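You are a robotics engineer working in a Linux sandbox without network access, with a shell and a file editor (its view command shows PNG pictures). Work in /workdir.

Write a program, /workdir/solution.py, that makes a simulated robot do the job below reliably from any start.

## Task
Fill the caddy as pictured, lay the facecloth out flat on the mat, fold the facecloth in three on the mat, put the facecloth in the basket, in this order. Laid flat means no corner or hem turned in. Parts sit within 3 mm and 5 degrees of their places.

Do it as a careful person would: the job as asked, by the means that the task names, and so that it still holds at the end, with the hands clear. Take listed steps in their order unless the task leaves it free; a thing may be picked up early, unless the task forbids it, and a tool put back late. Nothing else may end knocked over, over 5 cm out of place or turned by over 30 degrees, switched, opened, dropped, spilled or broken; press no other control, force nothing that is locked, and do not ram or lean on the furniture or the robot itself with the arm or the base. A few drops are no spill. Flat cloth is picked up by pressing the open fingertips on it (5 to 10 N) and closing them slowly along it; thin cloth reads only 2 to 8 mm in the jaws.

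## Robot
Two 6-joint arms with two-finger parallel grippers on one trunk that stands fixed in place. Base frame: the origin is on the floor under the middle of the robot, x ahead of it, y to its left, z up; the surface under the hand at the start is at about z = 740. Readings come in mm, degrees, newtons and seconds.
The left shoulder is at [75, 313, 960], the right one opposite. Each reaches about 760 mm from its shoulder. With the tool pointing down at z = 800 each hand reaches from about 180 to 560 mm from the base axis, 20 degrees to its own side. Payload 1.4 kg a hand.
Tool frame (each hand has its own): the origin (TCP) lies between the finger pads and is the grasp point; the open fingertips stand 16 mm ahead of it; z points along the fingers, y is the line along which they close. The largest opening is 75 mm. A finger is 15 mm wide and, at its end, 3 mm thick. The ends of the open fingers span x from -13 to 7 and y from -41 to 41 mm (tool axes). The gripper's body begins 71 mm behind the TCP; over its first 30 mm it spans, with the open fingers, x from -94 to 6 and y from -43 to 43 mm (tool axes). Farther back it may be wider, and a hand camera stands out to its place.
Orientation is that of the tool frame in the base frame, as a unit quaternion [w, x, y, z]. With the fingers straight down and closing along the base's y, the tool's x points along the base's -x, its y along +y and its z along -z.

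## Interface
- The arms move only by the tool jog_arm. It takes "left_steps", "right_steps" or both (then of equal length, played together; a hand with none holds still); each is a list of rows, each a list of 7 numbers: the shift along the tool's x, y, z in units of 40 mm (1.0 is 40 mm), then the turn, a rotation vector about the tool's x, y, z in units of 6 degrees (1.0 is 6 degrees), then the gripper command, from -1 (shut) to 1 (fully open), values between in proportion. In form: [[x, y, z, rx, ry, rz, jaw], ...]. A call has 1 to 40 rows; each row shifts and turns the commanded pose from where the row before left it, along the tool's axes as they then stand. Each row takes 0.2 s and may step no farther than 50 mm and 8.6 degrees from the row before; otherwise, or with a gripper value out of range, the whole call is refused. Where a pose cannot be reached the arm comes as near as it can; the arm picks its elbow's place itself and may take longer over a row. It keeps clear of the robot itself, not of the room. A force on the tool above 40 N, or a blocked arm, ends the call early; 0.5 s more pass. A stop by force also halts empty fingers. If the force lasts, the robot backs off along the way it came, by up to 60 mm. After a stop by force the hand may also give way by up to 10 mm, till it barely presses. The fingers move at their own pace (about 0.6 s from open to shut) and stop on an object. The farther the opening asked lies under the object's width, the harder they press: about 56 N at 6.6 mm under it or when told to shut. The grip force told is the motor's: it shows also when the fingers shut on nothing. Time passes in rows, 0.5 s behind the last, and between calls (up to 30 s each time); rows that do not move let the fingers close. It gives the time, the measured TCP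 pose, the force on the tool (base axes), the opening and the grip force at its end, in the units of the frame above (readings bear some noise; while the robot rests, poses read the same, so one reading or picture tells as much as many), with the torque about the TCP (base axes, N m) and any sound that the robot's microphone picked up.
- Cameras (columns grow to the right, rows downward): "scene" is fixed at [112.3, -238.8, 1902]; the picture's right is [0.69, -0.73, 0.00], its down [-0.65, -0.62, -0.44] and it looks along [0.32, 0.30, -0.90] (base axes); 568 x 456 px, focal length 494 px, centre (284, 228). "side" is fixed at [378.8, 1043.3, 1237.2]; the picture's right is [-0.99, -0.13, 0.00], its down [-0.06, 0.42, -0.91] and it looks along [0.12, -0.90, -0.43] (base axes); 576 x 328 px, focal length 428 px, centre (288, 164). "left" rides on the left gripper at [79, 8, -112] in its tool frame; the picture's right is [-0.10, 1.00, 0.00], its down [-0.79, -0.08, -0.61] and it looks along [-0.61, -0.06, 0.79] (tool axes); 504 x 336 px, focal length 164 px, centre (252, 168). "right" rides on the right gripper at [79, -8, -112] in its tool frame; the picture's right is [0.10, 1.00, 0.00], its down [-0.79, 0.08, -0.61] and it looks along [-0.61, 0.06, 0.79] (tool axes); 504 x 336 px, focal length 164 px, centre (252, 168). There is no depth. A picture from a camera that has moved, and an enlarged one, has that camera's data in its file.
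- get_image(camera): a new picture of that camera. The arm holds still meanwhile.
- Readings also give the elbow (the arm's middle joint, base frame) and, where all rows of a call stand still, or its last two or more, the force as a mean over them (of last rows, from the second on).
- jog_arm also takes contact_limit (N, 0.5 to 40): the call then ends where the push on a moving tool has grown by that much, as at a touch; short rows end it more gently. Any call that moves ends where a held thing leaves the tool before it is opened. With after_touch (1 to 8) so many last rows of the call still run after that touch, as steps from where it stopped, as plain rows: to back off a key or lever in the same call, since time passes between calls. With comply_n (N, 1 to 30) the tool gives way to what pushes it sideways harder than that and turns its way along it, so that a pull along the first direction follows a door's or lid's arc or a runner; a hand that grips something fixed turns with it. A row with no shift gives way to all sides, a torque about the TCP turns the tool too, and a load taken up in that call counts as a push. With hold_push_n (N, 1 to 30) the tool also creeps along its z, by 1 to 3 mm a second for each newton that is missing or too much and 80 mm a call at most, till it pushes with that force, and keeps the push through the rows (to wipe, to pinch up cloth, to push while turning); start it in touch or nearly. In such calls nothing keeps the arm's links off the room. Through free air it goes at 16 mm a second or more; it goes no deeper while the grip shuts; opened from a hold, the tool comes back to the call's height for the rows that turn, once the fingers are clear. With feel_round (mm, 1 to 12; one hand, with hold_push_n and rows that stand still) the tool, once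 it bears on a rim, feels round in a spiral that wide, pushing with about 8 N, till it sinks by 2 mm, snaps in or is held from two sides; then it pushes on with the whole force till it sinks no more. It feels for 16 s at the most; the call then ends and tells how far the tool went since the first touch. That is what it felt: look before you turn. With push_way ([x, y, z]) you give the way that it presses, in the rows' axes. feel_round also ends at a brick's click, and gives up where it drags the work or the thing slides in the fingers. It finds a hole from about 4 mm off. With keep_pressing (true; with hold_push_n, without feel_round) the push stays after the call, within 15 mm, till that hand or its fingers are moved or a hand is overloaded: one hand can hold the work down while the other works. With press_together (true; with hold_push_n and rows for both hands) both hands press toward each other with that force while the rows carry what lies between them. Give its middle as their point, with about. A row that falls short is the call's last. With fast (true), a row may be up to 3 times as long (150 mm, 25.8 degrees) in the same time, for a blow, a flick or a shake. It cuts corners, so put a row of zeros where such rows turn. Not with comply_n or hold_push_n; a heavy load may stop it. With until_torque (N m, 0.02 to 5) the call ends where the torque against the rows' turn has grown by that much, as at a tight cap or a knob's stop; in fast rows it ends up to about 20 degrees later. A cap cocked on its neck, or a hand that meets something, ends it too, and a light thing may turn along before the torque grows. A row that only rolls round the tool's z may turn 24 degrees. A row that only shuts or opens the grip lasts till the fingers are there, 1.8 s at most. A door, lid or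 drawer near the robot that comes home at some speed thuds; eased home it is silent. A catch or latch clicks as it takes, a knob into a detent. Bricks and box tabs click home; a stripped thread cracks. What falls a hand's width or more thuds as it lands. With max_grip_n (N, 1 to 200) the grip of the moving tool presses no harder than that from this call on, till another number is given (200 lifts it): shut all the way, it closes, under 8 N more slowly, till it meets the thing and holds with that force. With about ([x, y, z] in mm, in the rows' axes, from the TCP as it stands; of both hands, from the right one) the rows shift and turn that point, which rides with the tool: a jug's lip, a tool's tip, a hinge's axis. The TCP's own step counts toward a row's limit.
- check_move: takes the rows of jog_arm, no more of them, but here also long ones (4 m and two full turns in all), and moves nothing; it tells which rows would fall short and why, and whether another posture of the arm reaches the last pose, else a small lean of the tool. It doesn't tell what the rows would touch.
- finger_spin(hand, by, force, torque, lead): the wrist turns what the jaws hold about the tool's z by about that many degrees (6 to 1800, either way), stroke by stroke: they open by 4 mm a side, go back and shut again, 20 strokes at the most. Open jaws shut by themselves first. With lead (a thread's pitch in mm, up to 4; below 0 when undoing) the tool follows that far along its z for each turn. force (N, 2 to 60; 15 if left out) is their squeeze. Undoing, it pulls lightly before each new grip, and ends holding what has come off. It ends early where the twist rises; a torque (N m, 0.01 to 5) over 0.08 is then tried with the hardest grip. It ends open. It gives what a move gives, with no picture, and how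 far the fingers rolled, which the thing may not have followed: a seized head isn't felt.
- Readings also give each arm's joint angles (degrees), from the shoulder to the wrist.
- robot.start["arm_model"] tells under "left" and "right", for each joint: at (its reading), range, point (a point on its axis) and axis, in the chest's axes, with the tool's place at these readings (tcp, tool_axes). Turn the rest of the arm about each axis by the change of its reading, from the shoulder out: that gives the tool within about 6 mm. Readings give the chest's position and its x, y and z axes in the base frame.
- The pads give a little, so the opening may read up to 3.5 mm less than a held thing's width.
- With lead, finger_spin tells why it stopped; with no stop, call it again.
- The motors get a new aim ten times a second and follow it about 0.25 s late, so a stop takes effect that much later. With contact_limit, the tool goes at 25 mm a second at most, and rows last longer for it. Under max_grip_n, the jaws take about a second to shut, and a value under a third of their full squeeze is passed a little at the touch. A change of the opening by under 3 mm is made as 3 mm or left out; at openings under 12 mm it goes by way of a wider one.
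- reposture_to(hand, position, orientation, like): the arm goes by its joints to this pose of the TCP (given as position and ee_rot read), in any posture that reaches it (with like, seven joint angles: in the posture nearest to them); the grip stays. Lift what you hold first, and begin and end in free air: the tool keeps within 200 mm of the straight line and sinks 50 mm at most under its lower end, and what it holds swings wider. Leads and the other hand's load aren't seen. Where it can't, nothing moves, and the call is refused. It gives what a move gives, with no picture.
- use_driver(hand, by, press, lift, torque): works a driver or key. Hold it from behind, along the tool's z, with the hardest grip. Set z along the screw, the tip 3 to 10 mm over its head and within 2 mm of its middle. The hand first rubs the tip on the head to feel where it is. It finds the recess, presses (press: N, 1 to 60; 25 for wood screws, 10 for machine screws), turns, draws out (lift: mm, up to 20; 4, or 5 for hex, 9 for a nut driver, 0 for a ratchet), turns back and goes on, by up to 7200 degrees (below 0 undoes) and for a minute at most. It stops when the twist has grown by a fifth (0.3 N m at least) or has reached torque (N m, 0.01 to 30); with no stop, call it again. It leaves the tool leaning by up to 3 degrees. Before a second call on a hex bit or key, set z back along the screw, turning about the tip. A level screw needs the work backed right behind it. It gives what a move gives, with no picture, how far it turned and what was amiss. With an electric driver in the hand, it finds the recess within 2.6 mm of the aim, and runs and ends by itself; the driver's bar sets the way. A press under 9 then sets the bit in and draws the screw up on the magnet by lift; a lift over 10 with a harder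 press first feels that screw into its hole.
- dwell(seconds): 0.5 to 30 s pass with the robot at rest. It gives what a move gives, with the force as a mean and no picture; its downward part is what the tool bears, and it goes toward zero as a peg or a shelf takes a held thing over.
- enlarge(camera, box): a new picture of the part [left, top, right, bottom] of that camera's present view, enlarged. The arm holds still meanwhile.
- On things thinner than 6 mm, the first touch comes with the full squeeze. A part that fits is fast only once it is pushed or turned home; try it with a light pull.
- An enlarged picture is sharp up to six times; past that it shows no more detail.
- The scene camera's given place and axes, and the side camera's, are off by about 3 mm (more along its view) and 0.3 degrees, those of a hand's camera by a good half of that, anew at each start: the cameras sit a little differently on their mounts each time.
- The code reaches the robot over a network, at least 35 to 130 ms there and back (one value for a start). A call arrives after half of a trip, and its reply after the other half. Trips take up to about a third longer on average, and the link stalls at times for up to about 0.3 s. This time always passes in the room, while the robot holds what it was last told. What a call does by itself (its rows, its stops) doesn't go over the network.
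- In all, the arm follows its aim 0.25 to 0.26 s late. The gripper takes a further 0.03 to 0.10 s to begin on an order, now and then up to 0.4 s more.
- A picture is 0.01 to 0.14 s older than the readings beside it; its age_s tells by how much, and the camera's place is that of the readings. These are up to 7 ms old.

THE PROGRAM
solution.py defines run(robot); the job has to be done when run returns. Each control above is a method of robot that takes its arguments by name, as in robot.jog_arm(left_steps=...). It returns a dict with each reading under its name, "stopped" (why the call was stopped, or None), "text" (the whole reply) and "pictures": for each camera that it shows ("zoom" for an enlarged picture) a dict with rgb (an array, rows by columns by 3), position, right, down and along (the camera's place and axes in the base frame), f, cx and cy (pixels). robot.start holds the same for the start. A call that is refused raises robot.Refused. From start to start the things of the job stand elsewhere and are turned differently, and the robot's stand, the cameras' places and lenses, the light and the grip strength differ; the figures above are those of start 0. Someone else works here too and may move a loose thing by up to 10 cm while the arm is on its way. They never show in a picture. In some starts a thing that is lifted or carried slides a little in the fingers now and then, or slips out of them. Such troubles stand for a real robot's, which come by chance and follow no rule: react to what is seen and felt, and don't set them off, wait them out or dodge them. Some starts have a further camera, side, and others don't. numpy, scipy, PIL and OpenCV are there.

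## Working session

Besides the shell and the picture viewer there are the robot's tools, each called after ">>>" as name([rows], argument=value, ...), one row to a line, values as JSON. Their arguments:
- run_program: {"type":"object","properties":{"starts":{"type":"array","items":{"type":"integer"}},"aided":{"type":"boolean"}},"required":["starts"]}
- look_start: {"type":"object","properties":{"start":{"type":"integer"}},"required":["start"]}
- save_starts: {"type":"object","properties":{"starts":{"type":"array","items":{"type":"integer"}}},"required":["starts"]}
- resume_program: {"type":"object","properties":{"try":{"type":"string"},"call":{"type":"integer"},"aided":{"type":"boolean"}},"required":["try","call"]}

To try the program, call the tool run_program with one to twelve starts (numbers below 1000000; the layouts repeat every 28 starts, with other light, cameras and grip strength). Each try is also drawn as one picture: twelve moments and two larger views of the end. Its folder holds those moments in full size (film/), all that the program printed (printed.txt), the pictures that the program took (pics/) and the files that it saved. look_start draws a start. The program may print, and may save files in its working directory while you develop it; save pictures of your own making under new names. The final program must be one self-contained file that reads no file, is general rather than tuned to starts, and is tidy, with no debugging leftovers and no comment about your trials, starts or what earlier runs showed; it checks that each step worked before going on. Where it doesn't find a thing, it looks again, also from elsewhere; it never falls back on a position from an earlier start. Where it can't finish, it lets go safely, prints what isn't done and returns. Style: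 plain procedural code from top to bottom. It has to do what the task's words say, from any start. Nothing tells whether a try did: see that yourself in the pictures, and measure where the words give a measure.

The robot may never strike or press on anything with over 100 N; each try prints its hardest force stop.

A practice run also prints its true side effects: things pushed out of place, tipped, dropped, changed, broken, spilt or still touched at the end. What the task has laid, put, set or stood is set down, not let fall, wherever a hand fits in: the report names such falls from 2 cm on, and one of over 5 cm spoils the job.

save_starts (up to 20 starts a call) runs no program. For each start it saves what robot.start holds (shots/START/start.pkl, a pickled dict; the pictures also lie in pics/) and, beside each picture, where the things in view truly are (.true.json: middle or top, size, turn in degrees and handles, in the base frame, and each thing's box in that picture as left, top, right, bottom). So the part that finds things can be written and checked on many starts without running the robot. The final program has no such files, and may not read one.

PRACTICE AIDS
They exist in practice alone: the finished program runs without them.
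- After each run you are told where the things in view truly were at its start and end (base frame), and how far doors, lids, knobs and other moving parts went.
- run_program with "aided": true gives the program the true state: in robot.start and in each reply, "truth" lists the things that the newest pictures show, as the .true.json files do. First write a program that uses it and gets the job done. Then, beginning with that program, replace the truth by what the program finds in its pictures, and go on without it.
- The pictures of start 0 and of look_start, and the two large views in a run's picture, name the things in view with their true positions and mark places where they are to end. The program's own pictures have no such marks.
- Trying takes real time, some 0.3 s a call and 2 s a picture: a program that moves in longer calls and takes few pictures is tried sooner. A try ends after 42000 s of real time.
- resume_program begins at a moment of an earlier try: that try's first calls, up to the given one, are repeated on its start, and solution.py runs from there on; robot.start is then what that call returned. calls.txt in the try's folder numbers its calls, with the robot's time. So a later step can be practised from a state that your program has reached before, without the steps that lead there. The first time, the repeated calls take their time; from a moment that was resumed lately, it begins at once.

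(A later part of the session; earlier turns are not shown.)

View /workdir/v/a.png

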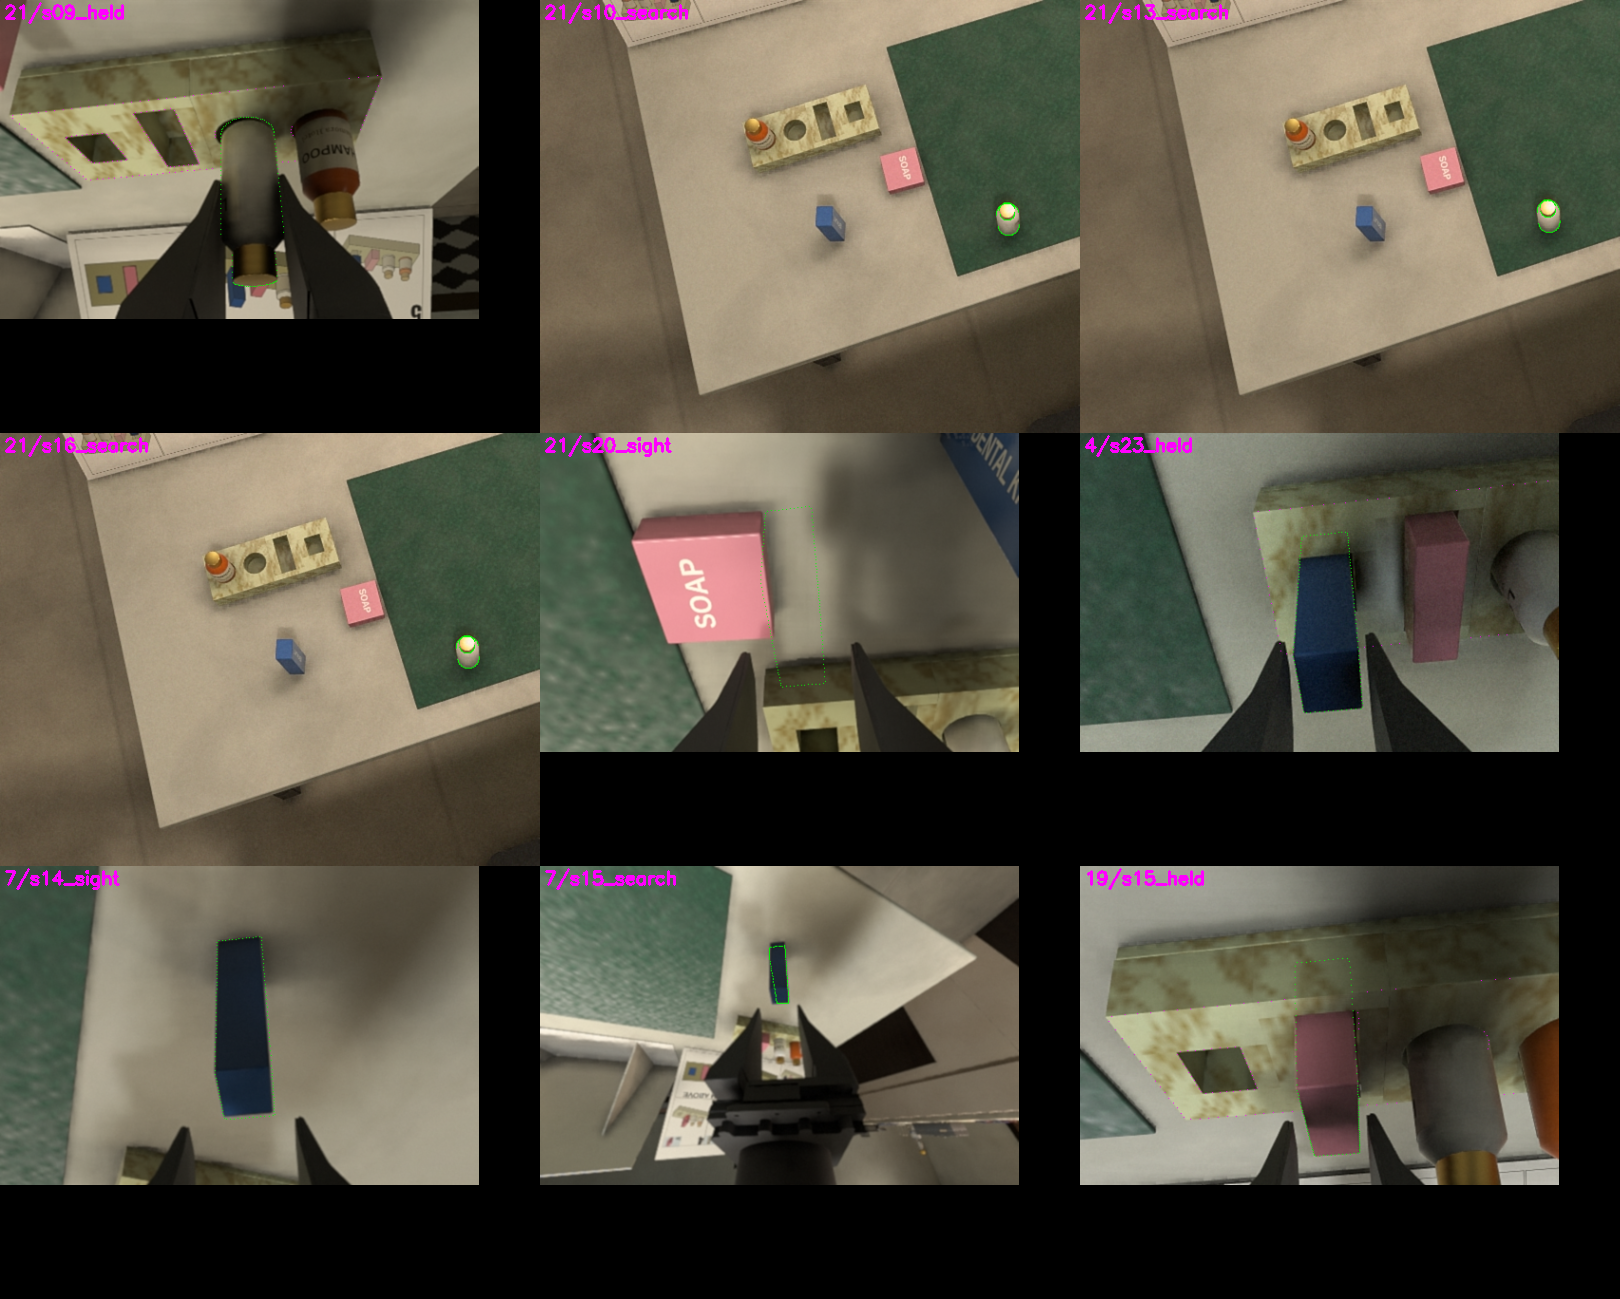

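```bash
cd /workdir; wc -l src/*.py dev/*.py; cat src/p1_motion.py src/p2_moves.py
```

```text
   119 src/p1_motion.py
   203 src/p2_moves.py
   141 src/p3_vision.py
   215 src/p4_world.py
   169 src/p5_items.py
   121 src/p6_plan.py
   258 src/p7_caddy.py
   670 dev/_all.py
    79 dev/base0.py
     5 dev/build.py
    50 dev/exp_cal.py
    49 dev/h.py
     3 dev/head.py
    26 dev/kin.py
    32 dev/lib.py
     8 dev/sh.py
     6 dev/shn.py
    32 dev/t_cal.py
    31 dev/t_col.py
    16 dev/t_fr2.py
    17 dev/t_fric.py
    20 dev/t_geo.py
    21 dev/t_items.py
    53 dev/t_model.py
    18 dev/t_plan.py
    16 dev/t_scene.py
    15 dev/t_stiff.py
  2393 total
"""Fill the toiletry caddy, lay the facecloth flat, fold it in three and put it in the basket."""
import cv2
import numpy as np
from scipy import ndimage
from scipy.optimize import least_squares
from scipy.spatial.transform import Rotation

HANDS = ("left", "right")
SIDE = {"left": 1, "right": -1}
JOINTS = [0, 1, 3, 4, 5, 6]                 # the third reading belongs to no real joint
TABLE = 740.0
UP = np.array([0.0, 0.0, 1.0])
TIP = np.array([-3.0, 0.0, 16.0])           # middle of the fingertips, tool frame

S = {}                                      # the robot, its last reply and what has been learnt


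# ---------------------------------------------------------------- geometry

def vec(*values):
    return np.array(values, float)


def norm(v):
    return float(np.linalg.norm(v))


def unit(v):
    return np.asarray(v, float) / max(norm(v), 1e-9)


def at(xy, z):
    return vec(xy[0], xy[1], z)


def rot(v):
    return Rotation.from_rotvec(v).as_matrix()


def rotvec(R):
    return Rotation.from_matrix(R).as_rotvec()


def turn(degrees):
    return rot(UP * np.radians(degrees))


def heading(v):
    return float(np.degrees(np.arctan2(v[1], v[0])))


def direction(degrees):
    return vec(np.cos(np.radians(degrees)), np.sin(np.radians(degrees)))


def wrap(degrees, period=360.0):
    return (degrees + period / 2) % period - period / 2


def attitude(yaw, pitch=0.0, roll=0.0):
    """Fingers down, then leaning by pitch toward the heading yaw; they close across that heading."""
    return turn(yaw) @ rot([0, -np.radians(pitch), 0]) @ rot([np.radians(roll), 0, 0]) @ np.diag([-1.0, 1.0, -1.0])


def from_shoulder(hand, p):
    return vec(p[0], p[1]) - S["arm"][hand]["points"][0][:2]


# ---------------------------------------------------------------- arm model

def load_arm(start, hand):
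    model = start["arm_model"][hand]
    chest = np.array(start["chest position"])
    return {"at": np.array(model["at"])[JOINTS], "range": np.array(model["range"])[JOINTS],
            "points": np.array(model["point"])[JOINTS] + chest,
            "axes": np.array([unit(model["axis"][j]) for j in JOINTS]),
            "tcp": np.array(model["tcp"]) + chest,
            "tool": Rotation.from_matrix(np.array(model["tool_axes"]).T).as_matrix()}


def forward(hand, q):
    """Tool position and orientation at the joint angles q, and each joint's axis and a point on it."""
    arm = S["arm"][hand]
    turns = rot(arm["axes"] * np.radians(q - arm["at"])[:, None])
    R, t, axes, points = np.eye(3), np.zeros(3), [], []
    for axis, point, Q in zip(arm["axes"], arm["points"], turns):
        axes.append(R @ axis)
        points.append(R @ point + t)
        t, R = t + R @ (point - Q @ point), R @ Q
    return R @ arm["tcp"] + t, R @ arm["tool"], np.array(axes), np.array(points)


def inverse(hand, P, R, q=None):
    """Joint angles for a tool pose, and the room (degrees) to the joint limits and to a straight elbow.

    Out of reach, the room is below 0 and the angles are those that come nearest.
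    """
    low, high = S["arm"][hand]["range"].T
    low = np.maximum(low, [-180, -180, 15, -180, -180, -180])
    if q is None:
        q = vec(-SIDE[hand] * heading(from_shoulder(hand, P)), 35, 75, 50, 90, 0)
    best, least, damping = q, np.inf, 20.0
    for _ in range(30):
        p, r, axes, points = forward(hand, q)
        error = np.r_[P - p, 200 * rotvec(R @ r.T)]
        if norm(error) < 0.02:
            return q, float(np.minimum((q - low) * [1, 1, 0.25, 1, 1, 1], high - q).min())
        if norm(error) < least:
            if least - norm(error) < 0.002:
                break
            best, least, left, damping = q, norm(error), error, max(20.0, damping / 4)
            J = np.r_[np.cross(axes, p - points).T, 200 * axes.T]
            pull = J.T @ left
            J = J * ~(((q <= low) & (pull < 0)) | ((q >= high) & (pull > 0)))
        else:
            damping *= 10
        step = np.degrees(np.linalg.solve(J.T @ J + damping * np.eye(6), J.T @ left))
        q = np.clip(best + step * min(1, 25 / max(1e-9, np.abs(step).max())), low, high)
    return best, -0.01 - least


# ---------------------------------------------------------------- where the hands truly are

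# What lies between the readings and the truth: joint offsets, shift and tilt of the arm's base,
# shift and tilt of the hand camera on its mount.
ERROR_MEAN = np.r_[np.zeros(10), -1.0, np.zeros(6)]
ERROR_SPREAD = vec(0.7, 1.2, 1.2, 1.8, 1.8, 1.8, 7, 4, 4, 0.25, 0.4, 1.7, 1.7, 1.7, 0.2, 0.2, 0.2)
CAMERA_MOUNT = vec(79, 0, -112)
FRICTION = vec(0.22, 0.85, 0.6, 0.65, 0.55, 0.55)       # degrees by which each joint trails its command


def angles(hand):
    """The joint angles, refined by the finer reading of the TCP's position."""
    q = np.array(S["reply"][hand + "_joint angles"])[JOINTS]
    P, _, axes, points = forward(hand, q)
    lever = np.radians(np.cross(axes, P - points)).T
    return q + lever.T @ np.linalg.solve(lever @ lever.T + 16 * np.eye(3), S["reply"][hand + "_position"] - P)


def reading(hand):
    return forward(hand, angles(hand))[:2]


def opening(hand):
    return S["reply"][hand + "_grip_width"]


def error_terms(hand, q, camera=False):
    """How each error shifts (mm) and turns (degrees) the tool, or its camera, about the TCP."""
    P, R, axes, points = forward(hand, q)

    def turning(about, pivots):
        return np.r_[np.radians(np.cross(about, P - pivots)).T, about.T]

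    def shifting(ways):
        return np.r_[ways, np.zeros((3, 3))]

    mount = np.c_[shifting(R), turning(R.T, P + R @ CAMERA_MOUNT)]
    return np.c_[turning(axes, points), shifting(np.eye(3)), turning(np.eye(3)[:2], points[0]), mount * camera]


def hand_error(hand, q, camera=False):
    information, weighted = S["errors"][hand]
    return error_terms(hand, q, camera) @ np.linalg.solve(information, weighted)


def learn_error(hand, q, seen, covariance):
    terms = error_terms(hand, q, camera=True)
    weight = np.linalg.inv(covariance + np.diag([0.8] * 3 + [0.15] * 3) ** 2)
    information, weighted = S["errors"][hand]
    S["errors"][hand] = information + terms.T @ weight @ terms, weighted + terms.T @ weight @ seen


def tool_pose(hand):
    P, R = reading(hand)
    error = hand_error(hand, angles(hand))
    return P + error[:3], rot(np.radians(error[3:])) @ R


def solve(hand, P, R, q=None):
    """The joint readings at which the tool truly has this pose, and the room to the joint limits."""
    q, room = inverse(hand, P, R, q)
    for _ in range(2):
        error = hand_error(hand, q)
        q, room = inverse(hand, P - error[:3], rot(-np.radians(error[3:])) @ R, q)
    return q, room


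def reachable(hand, poses, room=5.0):
    return all(solve(hand, P, R)[1] >= room for P, R in poses)


# ---------------------------------------------------------------- moving

def begin(robot):
    S.update(robot=robot, start=robot.start, reply=robot.start, arm={}, errors={}, aim={}, jaw={})
    for hand in HANDS:
        S["arm"][hand] = load_arm(robot.start, hand)
        S["errors"][hand] = np.diag(ERROR_SPREAD ** -2), ERROR_MEAN / ERROR_SPREAD ** 2
        S["aim"][hand] = angles(hand)
        S["jaw"][hand] = 75.0


def send(tracks, jaws=None, **options):
    """Play rows that lead each hand through its list of joint aims. Returns why it stopped early, or None."""
    S["jaw"].update(jaws or {})
    count = max(len(track) for track in tracks.values())
    for first in range(0, count, 40):
        steps, played = {}, {}
        for hand, track in tracks.items():
            played[hand] = [S["aim"][hand]] + list(track[first:first + 40])
            poses = [forward(hand, q)[:2] for q in played[hand]]
            jaw = float(np.clip(S["jaw"][hand] / 37.5 - 1, -1, 1))
            steps[hand + "_steps"] = [[*map(float, R0.T @ (P1 - P0) / 40), *map(float, np.degrees(rotvec(R0.T @ R1)) / 6), jaw]
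                                      for (P0, R0), (P1, R1) in zip(poses, poses[1:])]
        S["reply"] = S["robot"].jog_arm(**steps, **options)
        stopped = S["reply"]["stopped"]
        for hand, track in played.items():
            S["aim"][hand] = angles(hand) if stopped else track[-1]
        if stopped:
            return stopped
    return None


def between(hand, q0, q1, count, straight):
    """Joint aims from q0 to q1, with the tool on a straight line if asked and possible, else with the joints turning evenly."""
    shares = np.arange(1, count + 1) / count
    even = [q0 + s * (q1 - q0) for s in shares]
    if not straight:
        return even
    (P0, R0), (P1, R1) = forward(hand, q0)[:2], forward(hand, q1)[:2]
    line = [inverse(hand, P0 + s * (P1 - P0), R0 @ rot(s * rotvec(R0.T @ R1)), q) for s, q in zip(shares, even)]
    return [q for q, _ in line] if min(room for _, room in line) > -15 else even


def row_length(hand, track, speed):
    poses = [forward(hand, q)[:2] for q in track]
    return max(max(norm(P1 - P0) / min(48, speed * 0.2), np.degrees(norm(rotvec(R0.T @ R1))) / 8.3)
               for (P0, R0), (P1, R1) in zip(poses, poses[1:]))


def move_joints(goals, jaws=None, speed=240, straight=True, still=0, **options):
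    """Take the hands through equally long lists of joint aims, in step with each other."""
    tracks = {hand: [S["aim"][hand]] for hand in goals}
    for leg in zip(*goals.values()):
        count, length = 1, 2.0
        while length > 1:
            parts = {hand: [tracks[hand][-1]] + between(hand, tracks[hand][-1], q, count, straight)
                     for hand, q in zip(goals, leg)}
            length = max(row_length(hand, part, speed) for hand, part in parts.items())
            if length > 1 and count > 60:
                straight = False
            count = int(np.ceil(count * length))
        for hand, part in parts.items():
            tracks[hand] += part[1:]
    return send({hand: track[1:] + track[-1:] * still for hand, track in tracks.items()}, jaws, **options)


def move(paths, jaws=None, **options):
    """Take the hands through equally long lists of true tool poses."""
    return move_joints({hand: [solve(hand, P, R)[0] for P, R in path] for hand, path in paths.items()}, jaws, **options)


def grip(jaws, rows=1, **options):
    return send({hand: [S["aim"][hand]] * rows for hand in jaws}, jaws, **options)


def creep(goals, point=np.zeros(3), insist=False, speed=60):
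    """One short step to true tool poses, each joint led by its friction; point (tool frame) is kept exact.

    With insist, a joint that has stuck short of its goal is led farther than before.
    """
    aims = {}
    for hand, (P, R) in goals.items():
        q, aim = angles(hand), S["aim"][hand]
        gap = np.clip(solve(hand, P, R, q)[0] - q, -15, 15)
        p, r, axes, points = forward(hand, q)
        lever = np.cross(axes, p + r @ point - points).T
        idle = np.where(np.abs(gap) < [0, 0, 0, 0.4, 0.4, 0.4], gap, 0)
        gap = gap - idle
        gap[:3] += np.linalg.lstsq(lever[:, :3], lever @ idle, rcond=0.05)[0]
        way = np.sign(gap) * (np.abs(gap) > [0.05, 0.08, 0.12, 0, 0, 0])
        lead = np.abs(gap) + 0.7 * FRICTION
        if insist:
            lead = np.maximum(lead, way * (aim - q) + np.minimum(np.abs(gap), 0.4 * FRICTION))
        aims[hand] = [np.where(way != 0, q + way * lead, aim)]
    return move_joints(aims, speed=speed, straight=False)


def settle(goals, tolerance=1.5, tries=4, point=np.zeros(3)):
    """Creep until every hand is at its goal. Returns whether they all are."""
    for attempt in range(tries + 1):
        off = {}
        for hand, (P, R) in goals.items():
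            p, r = tool_pose(hand)
            if norm(P + R @ point - p - r @ point) > tolerance or np.degrees(norm(rotvec(R @ r.T))) > 1.2:
                off[hand] = P, R
        if not off or attempt == tries or creep(off, point, insist=attempt > 0):
            return not off


def rise(hands, height, **options):
    """Straight up to this height, the fingers leaning outward as far as the arm needs."""
    paths = {}
    for hand in hands:
        P, R = tool_pose(hand)
        if P[2] < height - 10:
            out = unit(from_shoulder(hand, P))
            choices = [(at(P[:2] - back * out, height), rot(np.radians(lean) * vec(out[1], -out[0], 0)) @ R)
                       for back in (0, 20, 40, 80) for lean in (0, 5, 10, 20, 30)]
            paths[hand] = [next((pose for pose in choices if reachable(hand, [pose], 2)), choices[-1])]
    return move(paths, **options) if paths else None


def park(hands=HANDS):
    """Swing the hands out to the sides, where they hide nothing from the scene camera."""
    rise(hands, 880)
    rest = vec(-75, 5, 104, 62, 90, 0)
    away = [hand for hand in hands if np.abs(S["aim"][hand] - rest).max() > 5]
    if away:
        move_joints({hand: [np.r_[S["aim"][hand][0] - 15, rest[1:]], rest] if S["aim"][hand][0] > -40 else [rest] * 2
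                     for hand in away}, straight=False)
```

```bash
cd /workdir; cat src/p0*.py 2>/dev/null; cat src/p3_vision.py src/p4_world.py
```

```text
# ---------------------------------------------------------------- cameras and edge fitting

def camera_axes(cam):
    return Rotation.from_matrix(np.array([cam["right"], cam["down"], cam["along"]]).T).as_matrix()


def placed(cam, position, axes):
    return dict(cam, position=position, right=axes[:, 0], down=axes[:, 1], along=axes[:, 2])


def project(cam, points):
    d = np.asarray(points, float) - cam["position"]
    depth = np.maximum(d @ cam["along"], 1.0)
    return np.stack([cam["cx"] + cam["f"] * (d @ cam["right"]) / depth,
                     cam["cy"] + cam["f"] * (d @ cam["down"]) / depth], -1)


def on_level(cam, pixels, z):
    """Where the rays through these pixels meet the height z."""
    uv = (np.asarray(pixels, float) - [cam["cx"], cam["cy"]]) / cam["f"]
    rays = uv[..., :1] * cam["right"] + uv[..., 1:] * cam["down"] + cam["along"]
    return cam["position"] + rays * (z - cam["position"][2]) / np.minimum(rays[..., 2:], -1e-3)


def in_picture(cam, pixels, margin=0):
    height, width = cam["rgb"].shape[:2]
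    return ((pixels > margin) & (pixels < [width - margin, height - margin])).all(-1)


def sample(image, pixels):
    uv = (pixels - 0.5).astype(np.float32)
    return cv2.remap(image, uv[..., 0], uv[..., 1], cv2.INTER_LINEAR, borderMode=cv2.BORDER_REPLICATE)


def balanced(cam):
    """The picture in units of the table's colour, which is the commonest pale, nearly grey one."""
    rgb = cam["rgb"].astype(np.float32)
    pixels = rgb[::3, ::3].reshape(-1, 3) + 1
    light = pixels.mean(1)
    grey = pixels.min(1) > 0.62 * pixels.max(1)
    pale = grey & (light > 0.6 * np.percentile(light, 95))
    return rgb / np.median(pixels[pale] if pale.sum() > 100 else light[:, None], axis=0).astype(np.float32)


def segment(a, b, spacing):
    """Points along an edge and its direction; the inside lies to the left, seen from outside the body."""
    count = max(2, int(norm(b - a) / spacing))
    share = (np.arange(count)[:, None] + 0.5) / count
    return np.stack([a + share * (b - a), np.tile(unit(b - a), (count, 1))], 1)


def rectangle(sx, sy, z, spacing, y=0.0):
    c = [vec(a * sx / 2, y + b * sy / 2, z) for a, b in ((1, 1), (-1, 1), (-1, -1), (1, -1))]
    return [segment(c[i], c[(i + 1) % 4], spacing) for i in range(4)]


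def circle(radius, z, count, y=0.0):
    a = np.linspace(0, 2 * np.pi, count, endpoint=False)
    return np.stack([np.c_[radius * np.cos(a), y + radius * np.sin(a), z + 0 * a],
                     np.c_[-np.sin(a), np.cos(a), 0 * a]], 1)


def posed(edges, origin, R):
    return np.stack([edges[:, 0] @ R.T + origin, edges[:, 1] @ R.T], 1)


def edge_pixels(cam, edges):
    """The edge points in the picture and their outward normals."""
    uv = project(cam, edges[:, 0])
    along = project(cam, edges[:, 0] + 0.2 * edges[:, 1]) - uv
    along /= np.linalg.norm(along, axis=1, keepdims=True) + 1e-9
    return uv, np.c_[-along[:, 1], along[:, 0]]


def search_edges(image, uv, normals, reach, kinds, score):
    """For each point the offset along its normal of the best edge within reach, and its strength."""
    offsets = np.arange(-reach - 3.5, reach + 3.51, 0.5)
    lines = sample(image, uv[:, None] + normals[:, None] * offsets[:, None])
    wide = ndimage.uniform_filter1d(lines, 3, axis=1)
    step = ndimage.gaussian_filter1d(lines, 1.6, axis=1, order=1)[:, 6:-6] * 4
    size, offsets = np.linalg.norm(step, axis=-1), offsets[7:-7]
    a, b, c = size[:, :-2], size[:, 1:-1], size[:, 2:]
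    value = np.clip(score(kinds[:, None], wide[:, :-12], wide[:, 12:], step)[:, 1:-1], 0, None) * (b >= a) * (b >= c)
    best = np.arange(len(uv)), (np.sqrt(value) * (1 - 0.4 * (offsets / (reach + 1)) ** 2)).argmax(1)
    shift = np.clip(0.25 * (a - c) / np.minimum(a - 2 * b + c, -1e-6), -0.25, 0.25)
    return offsets[best[1]] + shift[best], value[best]


def fit_edges(image, model, x, spread, reaches, score, prior=None):
    """Fit the parameters x so that model(x) = (camera, edges, kinds, visible) lies on the picture's edges.

    Returns the parameters, the kinds of the visible points, which of those found their edge, and the covariance.
    """
    x, spread = np.array(x, float), np.array(spread, float)
    prior = x.copy() if prior is None else np.array(prior, float)
    for reach in reaches:
        cam, edges, kinds, visible = model(x)
        uv, normals = edge_pixels(cam, edges)
        use = visible & in_picture(cam, uv, 4)
        if use.sum() < 6:
            return x, kinds[use], np.zeros(use.sum(), bool), np.diag(spread ** 2)
        uv, normals = uv[use], normals[use]
        offset, strength = search_edges(image, uv, normals, reach, kinds[use], score)
        J = np.zeros((len(uv), len(x)))
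        for i, nudge in enumerate(np.diag(spread * 0.01)):
            cam, edges = model(x + nudge)[:2]
            J[:, i] = ((project(cam, edges[use, 0]) - uv) * normals).sum(1) * 100
        step = np.zeros(len(x))
        for scale in np.geomspace(reach / 2, max(0.5, reach / 6), 8):
            weight = np.clip(strength - 0.3, 0, 1) / (1 + ((offset - J @ step) / scale) ** 2) ** 2 / scale ** 2 / 4
            H = J.T @ (J * weight[:, None]) + np.eye(len(x))
            step = np.linalg.solve(H, J.T @ (weight * offset) + (prior - x) / spread)
        x = x + step * spread
    found = (strength > 0.5) & (np.abs(offset - J @ step) < 1.0)
    return x, kinds[use], found, np.linalg.inv(H) * np.outer(spread, spread)


def edge_support(image, cam, edges, kinds, visible, score, gap):
    """How well the edges lie on the picture, judged from colours gap pixels to either side."""
    uv, normals = edge_pixels(cam, edges)
    inner, outer = sample(image, uv + gap * np.stack([-normals, normals]))
    value = np.clip(score(kinds, inner, outer, outer - inner), 0, 1.5)
    return float((value * (visible & in_picture(cam, uv, 2))).sum())


def ramp(value, low, high):
    return np.clip((value - low) / (high - low), 0, 1)


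def lightness(c):
    return c.mean(-1)


def greenness(c):
    return (c[..., 1] - c[..., 0]) / (lightness(c) + 0.05)


def yellowness(c):
    return ((c[..., 0] + c[..., 1]) / 2 - c[..., 2]) / (lightness(c) + 0.05)


# ---------------------------------------------------------------- the mat and the caddy as landmarks

MAT_SIZE, MAT_TOP = (340.0, 350.0), TABLE + 4
CADDY_SIZE, CADDY_TOP = (66.0, 170.0), TABLE + 28
POCKETS = {"shampoo": (62.0, 30.0, None), "lotion": (21.0, 30.0, None),
           "soap": (-19.0, 52.0, 20.0), "dental kit": (-60.0, 27.0, 22.0)}
MAT_EDGE, CADDY_EDGE, POCKET_EDGE = 0, 1, 2
MAT_EDGES = np.concatenate(rectangle(*MAT_SIZE, MAT_TOP, 7))
CADDY_EDGES = np.concatenate(rectangle(*CADDY_SIZE, CADDY_TOP, 4))
POCKET_EDGES = np.concatenate([circle(a / 2, CADDY_TOP, 36, y) if b is None
                               else np.concatenate(rectangle(a, b, CADDY_TOP, 2.6, y)) for y, a, b in POCKETS.values()])


def landmark_score(kinds, inner, outer, step):
    """Edge strength for the green mat on the table, the caddy's top, and its dark pockets; about 1 is clear."""
    rise = lightness(step)
    mat = rise / 0.1 * ramp(greenness(inner), 0.03, 0.12) * ramp(-greenness(outer), -0.12, -0.06) \
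        * ramp(lightness(outer), 0.35, 0.55) * ramp(-yellowness(outer), -0.25, -0.15)
    on_top = ramp(yellowness(inner), 0.08, 0.18) * ramp(lightness(inner), 0.35, 0.55) * ramp(greenness(inner), -0.3, -0.2)
    rim = (np.abs(rise) / 0.15 + np.maximum(0, step[..., 2] - step[..., 1]) / 0.08) * on_top * ramp(lightness(outer), 0.15, 0.25)
    pocket = rise / 0.12 * ramp(yellowness(outer), 0.08, 0.18) * ramp(greenness(outer), -0.3, -0.2) \
        * ramp(lightness(outer) / (lightness(inner) + 0.01), 1.15, 1.5) * ramp(yellowness(inner), 0.0, 0.1)
    return np.where(kinds == MAT_EDGE, mat, np.where(kinds == CADDY_EDGE, rim, pocket))


def landmark_edges(cam, mat=None, caddy=None):
    """Edges of the mat and the caddy, each given as (x, y, yaw), as this camera sees them."""
    edges, kinds = [], []
    if mat is not None:
        e = posed(MAT_EDGES, at(mat, 0), turn(mat[2]))
        facing = (np.cross(e[:, 1], UP) * (cam["position"] - e[:, 0])).sum(1) > 0
        e[facing, 0, 2] = TABLE
        edges.append(e)
        kinds.append(np.full(len(e), MAT_EDGE))
    if caddy is not None:
        for kind, local in ((CADDY_EDGE, CADDY_EDGES), (POCKET_EDGE, POCKET_EDGES)):
            edges.append(posed(local, at(caddy, 0), turn(caddy[2])))
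            kinds.append(np.full(len(local), kind))
    edges = np.concatenate(edges)
    return cam, edges, np.concatenate(kinds), (edges[:, 0] - cam["position"]) @ cam["along"] > 30


def nudged(cam, x, pivot):
    """The camera shifted by x[:3] (mm) and turned about the pivot by x[3:] (degrees)."""
    Q = rot(np.radians(x[3:6]))
    return placed(cam, pivot + x[:3] + Q @ (cam["position"] - pivot), Q @ camera_axes(cam))


# ---------------------------------------------------------------- looking

def scene_view(points=None):
    """A new scene picture, enlarged round the points if any are given, with the camera's place put right."""
    if points is None:
        cam = S["robot"].get_image(camera="scene")["pictures"]["scene"]
    else:
        cam = enlarged("scene", S["scene"], points)
    return placed(cam, S["scene"]["position"], camera_axes(S["scene"]))


def enlarged(name, cam, points):
    size = vec(*cam["rgb"].shape[1::-1])
    uv = project(cam, points)
    low = np.clip(uv.min(0) - 3, 0, size - 24)
    high = np.clip(uv.max(0) + 3, low + 24, size)
    return S["robot"].enlarge(camera=name, box=[int(v) for v in (*low, *high)])["pictures"]["zoom"]


def block(centre, half_x, half_y, top=TABLE, yaw=0.0):
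    corners = np.array([[a * half_x, b * half_y, z] for a in (-1, 1) for b in (-1, 1) for z in (TABLE, top)])
    return corners @ turn(yaw).T + at(centre, 0)


def level_grid(low, high, z, step):
    x, y = np.meshgrid(np.arange(low[0], high[0], step), np.arange(low[1], high[1], step), indexing="ij")
    return np.stack([x, y, np.full_like(x, z)], -1)


def from_above(cam, image, grid):
    uv = project(cam, grid)
    return sample(image, uv) * in_picture(cam, uv)[..., None]


def best_matches(evidence, grid, template, half, yaws, count=1):
    """Slide and turn template(x, y), which is 1 where evidence is expected and -1 where not. Gives (score, pose)s."""
    step = grid[1, 0, 0] - grid[0, 0, 0]
    axis = np.arange(-int(half / step), int(half / step) + 1) * step
    x, y = np.meshgrid(axis, axis, indexing="ij")
    found = []
    for yaw in yaws:
        c, s = direction(yaw)
        kernel = template(c * x + s * y, c * y - s * x).astype(np.float32)
        fit = cv2.filter2D(evidence.astype(np.float32), -1, kernel / kernel.clip(0).sum(), borderType=cv2.BORDER_CONSTANT)
        index = np.unravel_index(fit.argmax(), fit.shape)
        found.append((float(fit[index]), vec(*grid[index][:2], yaw)))
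    return sorted(found, key=lambda match: -match[0])[:count]


def slab(x, y, size, margin):
    """A template: 1 on a rectangle, -1 on a margin round it."""
    out = np.maximum(np.abs(x) - size[0] / 2, np.abs(y) - size[1] / 2)
    return (out < 0) * 2.0 - (out < margin)


def guess_mat(cam):
    grid = level_grid((150, -500), (900, 500), MAT_TOP, 5)
    colours = from_above(cam, balanced(cam), grid)
    green = (greenness(colours) > 0.15) & (lightness(colours) < 0.8) & (yellowness(colours) < 0.25)
    score, pose = best_matches(green, grid, lambda x, y: slab(x, y, MAT_SIZE, 30), 290, range(-45, 45, 3))[0]
    return pose if score > 0.3 else None


def fit_mat(cam, guess):
    """The mat's pose and, from its known size, a better place for the camera."""
    def model(x):
        return landmark_edges(nudged(cam, x, cam["position"]), mat=x[6:])

    x, _, found, _ = fit_edges(balanced(cam), model, np.r_[np.zeros(6), guess], [2, 2, 5, 0.2, 0.2, 0.2, 60, 60, 10],
                               [24, 12, 6, 3, 2], landmark_score)
    return (x[6:], model(x)[0]) if found.sum() > 60 else (None, cam)


def guess_caddy(cam):
    def template(x, y):
        shape = slab(x, y, CADDY_SIZE, 12)
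        for middle, a, b in POCKETS.values():
            shape[np.hypot(x, y - middle) < a / 2 if b is None else slab(x, y - middle, (a, b), 0) > 0] = -1
        return shape

    grid = level_grid((200, -100), (850, 750), CADDY_TOP, 2.5)
    colours = from_above(cam, balanced(cam), grid)
    stone = ramp(yellowness(colours), 0.1, 0.2) * ramp(greenness(colours), -0.3, -0.15) * ramp(lightness(colours), 0.55, 0.8)
    return [pose for score, pose in best_matches(stone, grid, template, 110, range(-180, 180, 6), 8) if score > 0.25]


def fit_caddy(cam, guesses):
    image, best, most = balanced(cam), None, 110
    for guess in guesses:
        x, _, found, _ = fit_edges(image, lambda x: landmark_edges(cam, caddy=x), guess, [20, 20, 10],
                                   [16, 8, 4, 2, 2], landmark_score)
        if found.sum() > most:
            best, most = x, found.sum()
    return best


def find_mat():
    S["scene"] = S["robot"].get_image(camera="scene")["pictures"]["scene"]
    guess = guess_mat(S["scene"])
    if guess is not None:
        S["mat"], cam = fit_mat(scene_view(block(guess, 195, 200, yaw=guess[2])), guess)
        S["scene"] = placed(S["scene"], cam["position"], camera_axes(cam))
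    return S.get("mat") is not None


def find_caddy():
    guesses = guess_caddy(scene_view())
    S["caddy"] = fit_caddy(scene_view(block(guesses[0], 70, 115, yaw=guesses[0][2])), guesses) if guesses else None
    return S["caddy"] is not None


def hand_view(hand, points=None):
    """A picture from the hand, enlarged round the points if any are given, placed as the arm model has it."""
    P, error = reading(hand)[0], hand_error(hand, angles(hand), camera=True)
    if points is None:
        cam = S["robot"].get_image(camera=hand)["pictures"][hand]
    else:
        cam = enlarged(hand, nudged(carried_camera(hand), error, P), points)
    return nudged(cam, error, P)


def carried_camera(hand):
    """The hand's camera where the present readings put it."""
    start = S["start"]
    cam = start["pictures"][hand]
    P, R = reading(hand)
    Q = R @ Rotation.from_quat(np.roll(start[hand + "_ee_rot"], -1)).as_matrix().T
    return placed(cam, P + Q @ (cam["position"] - start[hand + "_position"]), Q @ camera_axes(cam))


def sight_landmarks(hand, wide=False):
    """Look from the hand, measure where it is from the mat and the caddy, and learn from that."""
    cam = S["robot"].get_image(camera=hand)["pictures"][hand]
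    image, P, q = balanced(cam), reading(hand)[0], angles(hand)
    expected = hand_error(hand, q, camera=True)

    def model(x):
        return landmark_edges(nudged(cam, x, P), S["mat"], S.get("caddy"))

    starts = [expected]
    if wide:
        blurred = cv2.GaussianBlur(image, (0, 0), 1.5)
        turns = np.stack(np.meshgrid(*[np.arange(-6, 7, 3.0)] * 3), -1).reshape(-1, 3)
        starts = sorted((expected + np.r_[0, 0, 0, t] for t in turns),
                        key=lambda x: -edge_support(blurred, *model(x), landmark_score, 4))[:3]
    fits = [fit_edges(image, model, x, [12, 12, 12, 4, 4, 4], [12, 8, 5, 3, 2, 2] if wide else [6, 4, 3, 2, 2],
                      landmark_score, expected) for x in starts]
    x, _, found, covariance = max(fits, key=lambda fit: fit[2].sum())
    if found.sum() >= 90:
        learn_error(hand, q, x, covariance)
    return found.sum() >= 90


def calibrate(hand):
    """Learn the arm's errors by looking at the mat and the caddy from several poses over the table."""
    side, good = SIDE[hand], 0
    views = [(-150, 150, 200, -35, 10), (-40, 20, 170, 25, 28), (-110, 0, 140, -45, 5), (-60, 190, 140, -10, 25)]
    for dx, dy, height, swivel, pitch in views + [(dx - 30, dy + 30, h + 40, 0, p + 10) for dx, dy, h, _, p in views]:
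        P = at(S["mat"][:2] + [dx, side * dy], TABLE + height)
        leans = [attitude(heading(from_shoulder(hand, P)) + side * swivel, pitch + more) for more in range(0, 31, 5)]
        R = next((R for R in leans if reachable(hand, [(P, R)])), None)
        if R is not None and good < 4:
            move({hand: [(P, R)]}, straight=False, still=1)
            good += sight_landmarks(hand, wide=good < 2)
    return good >= 2
```

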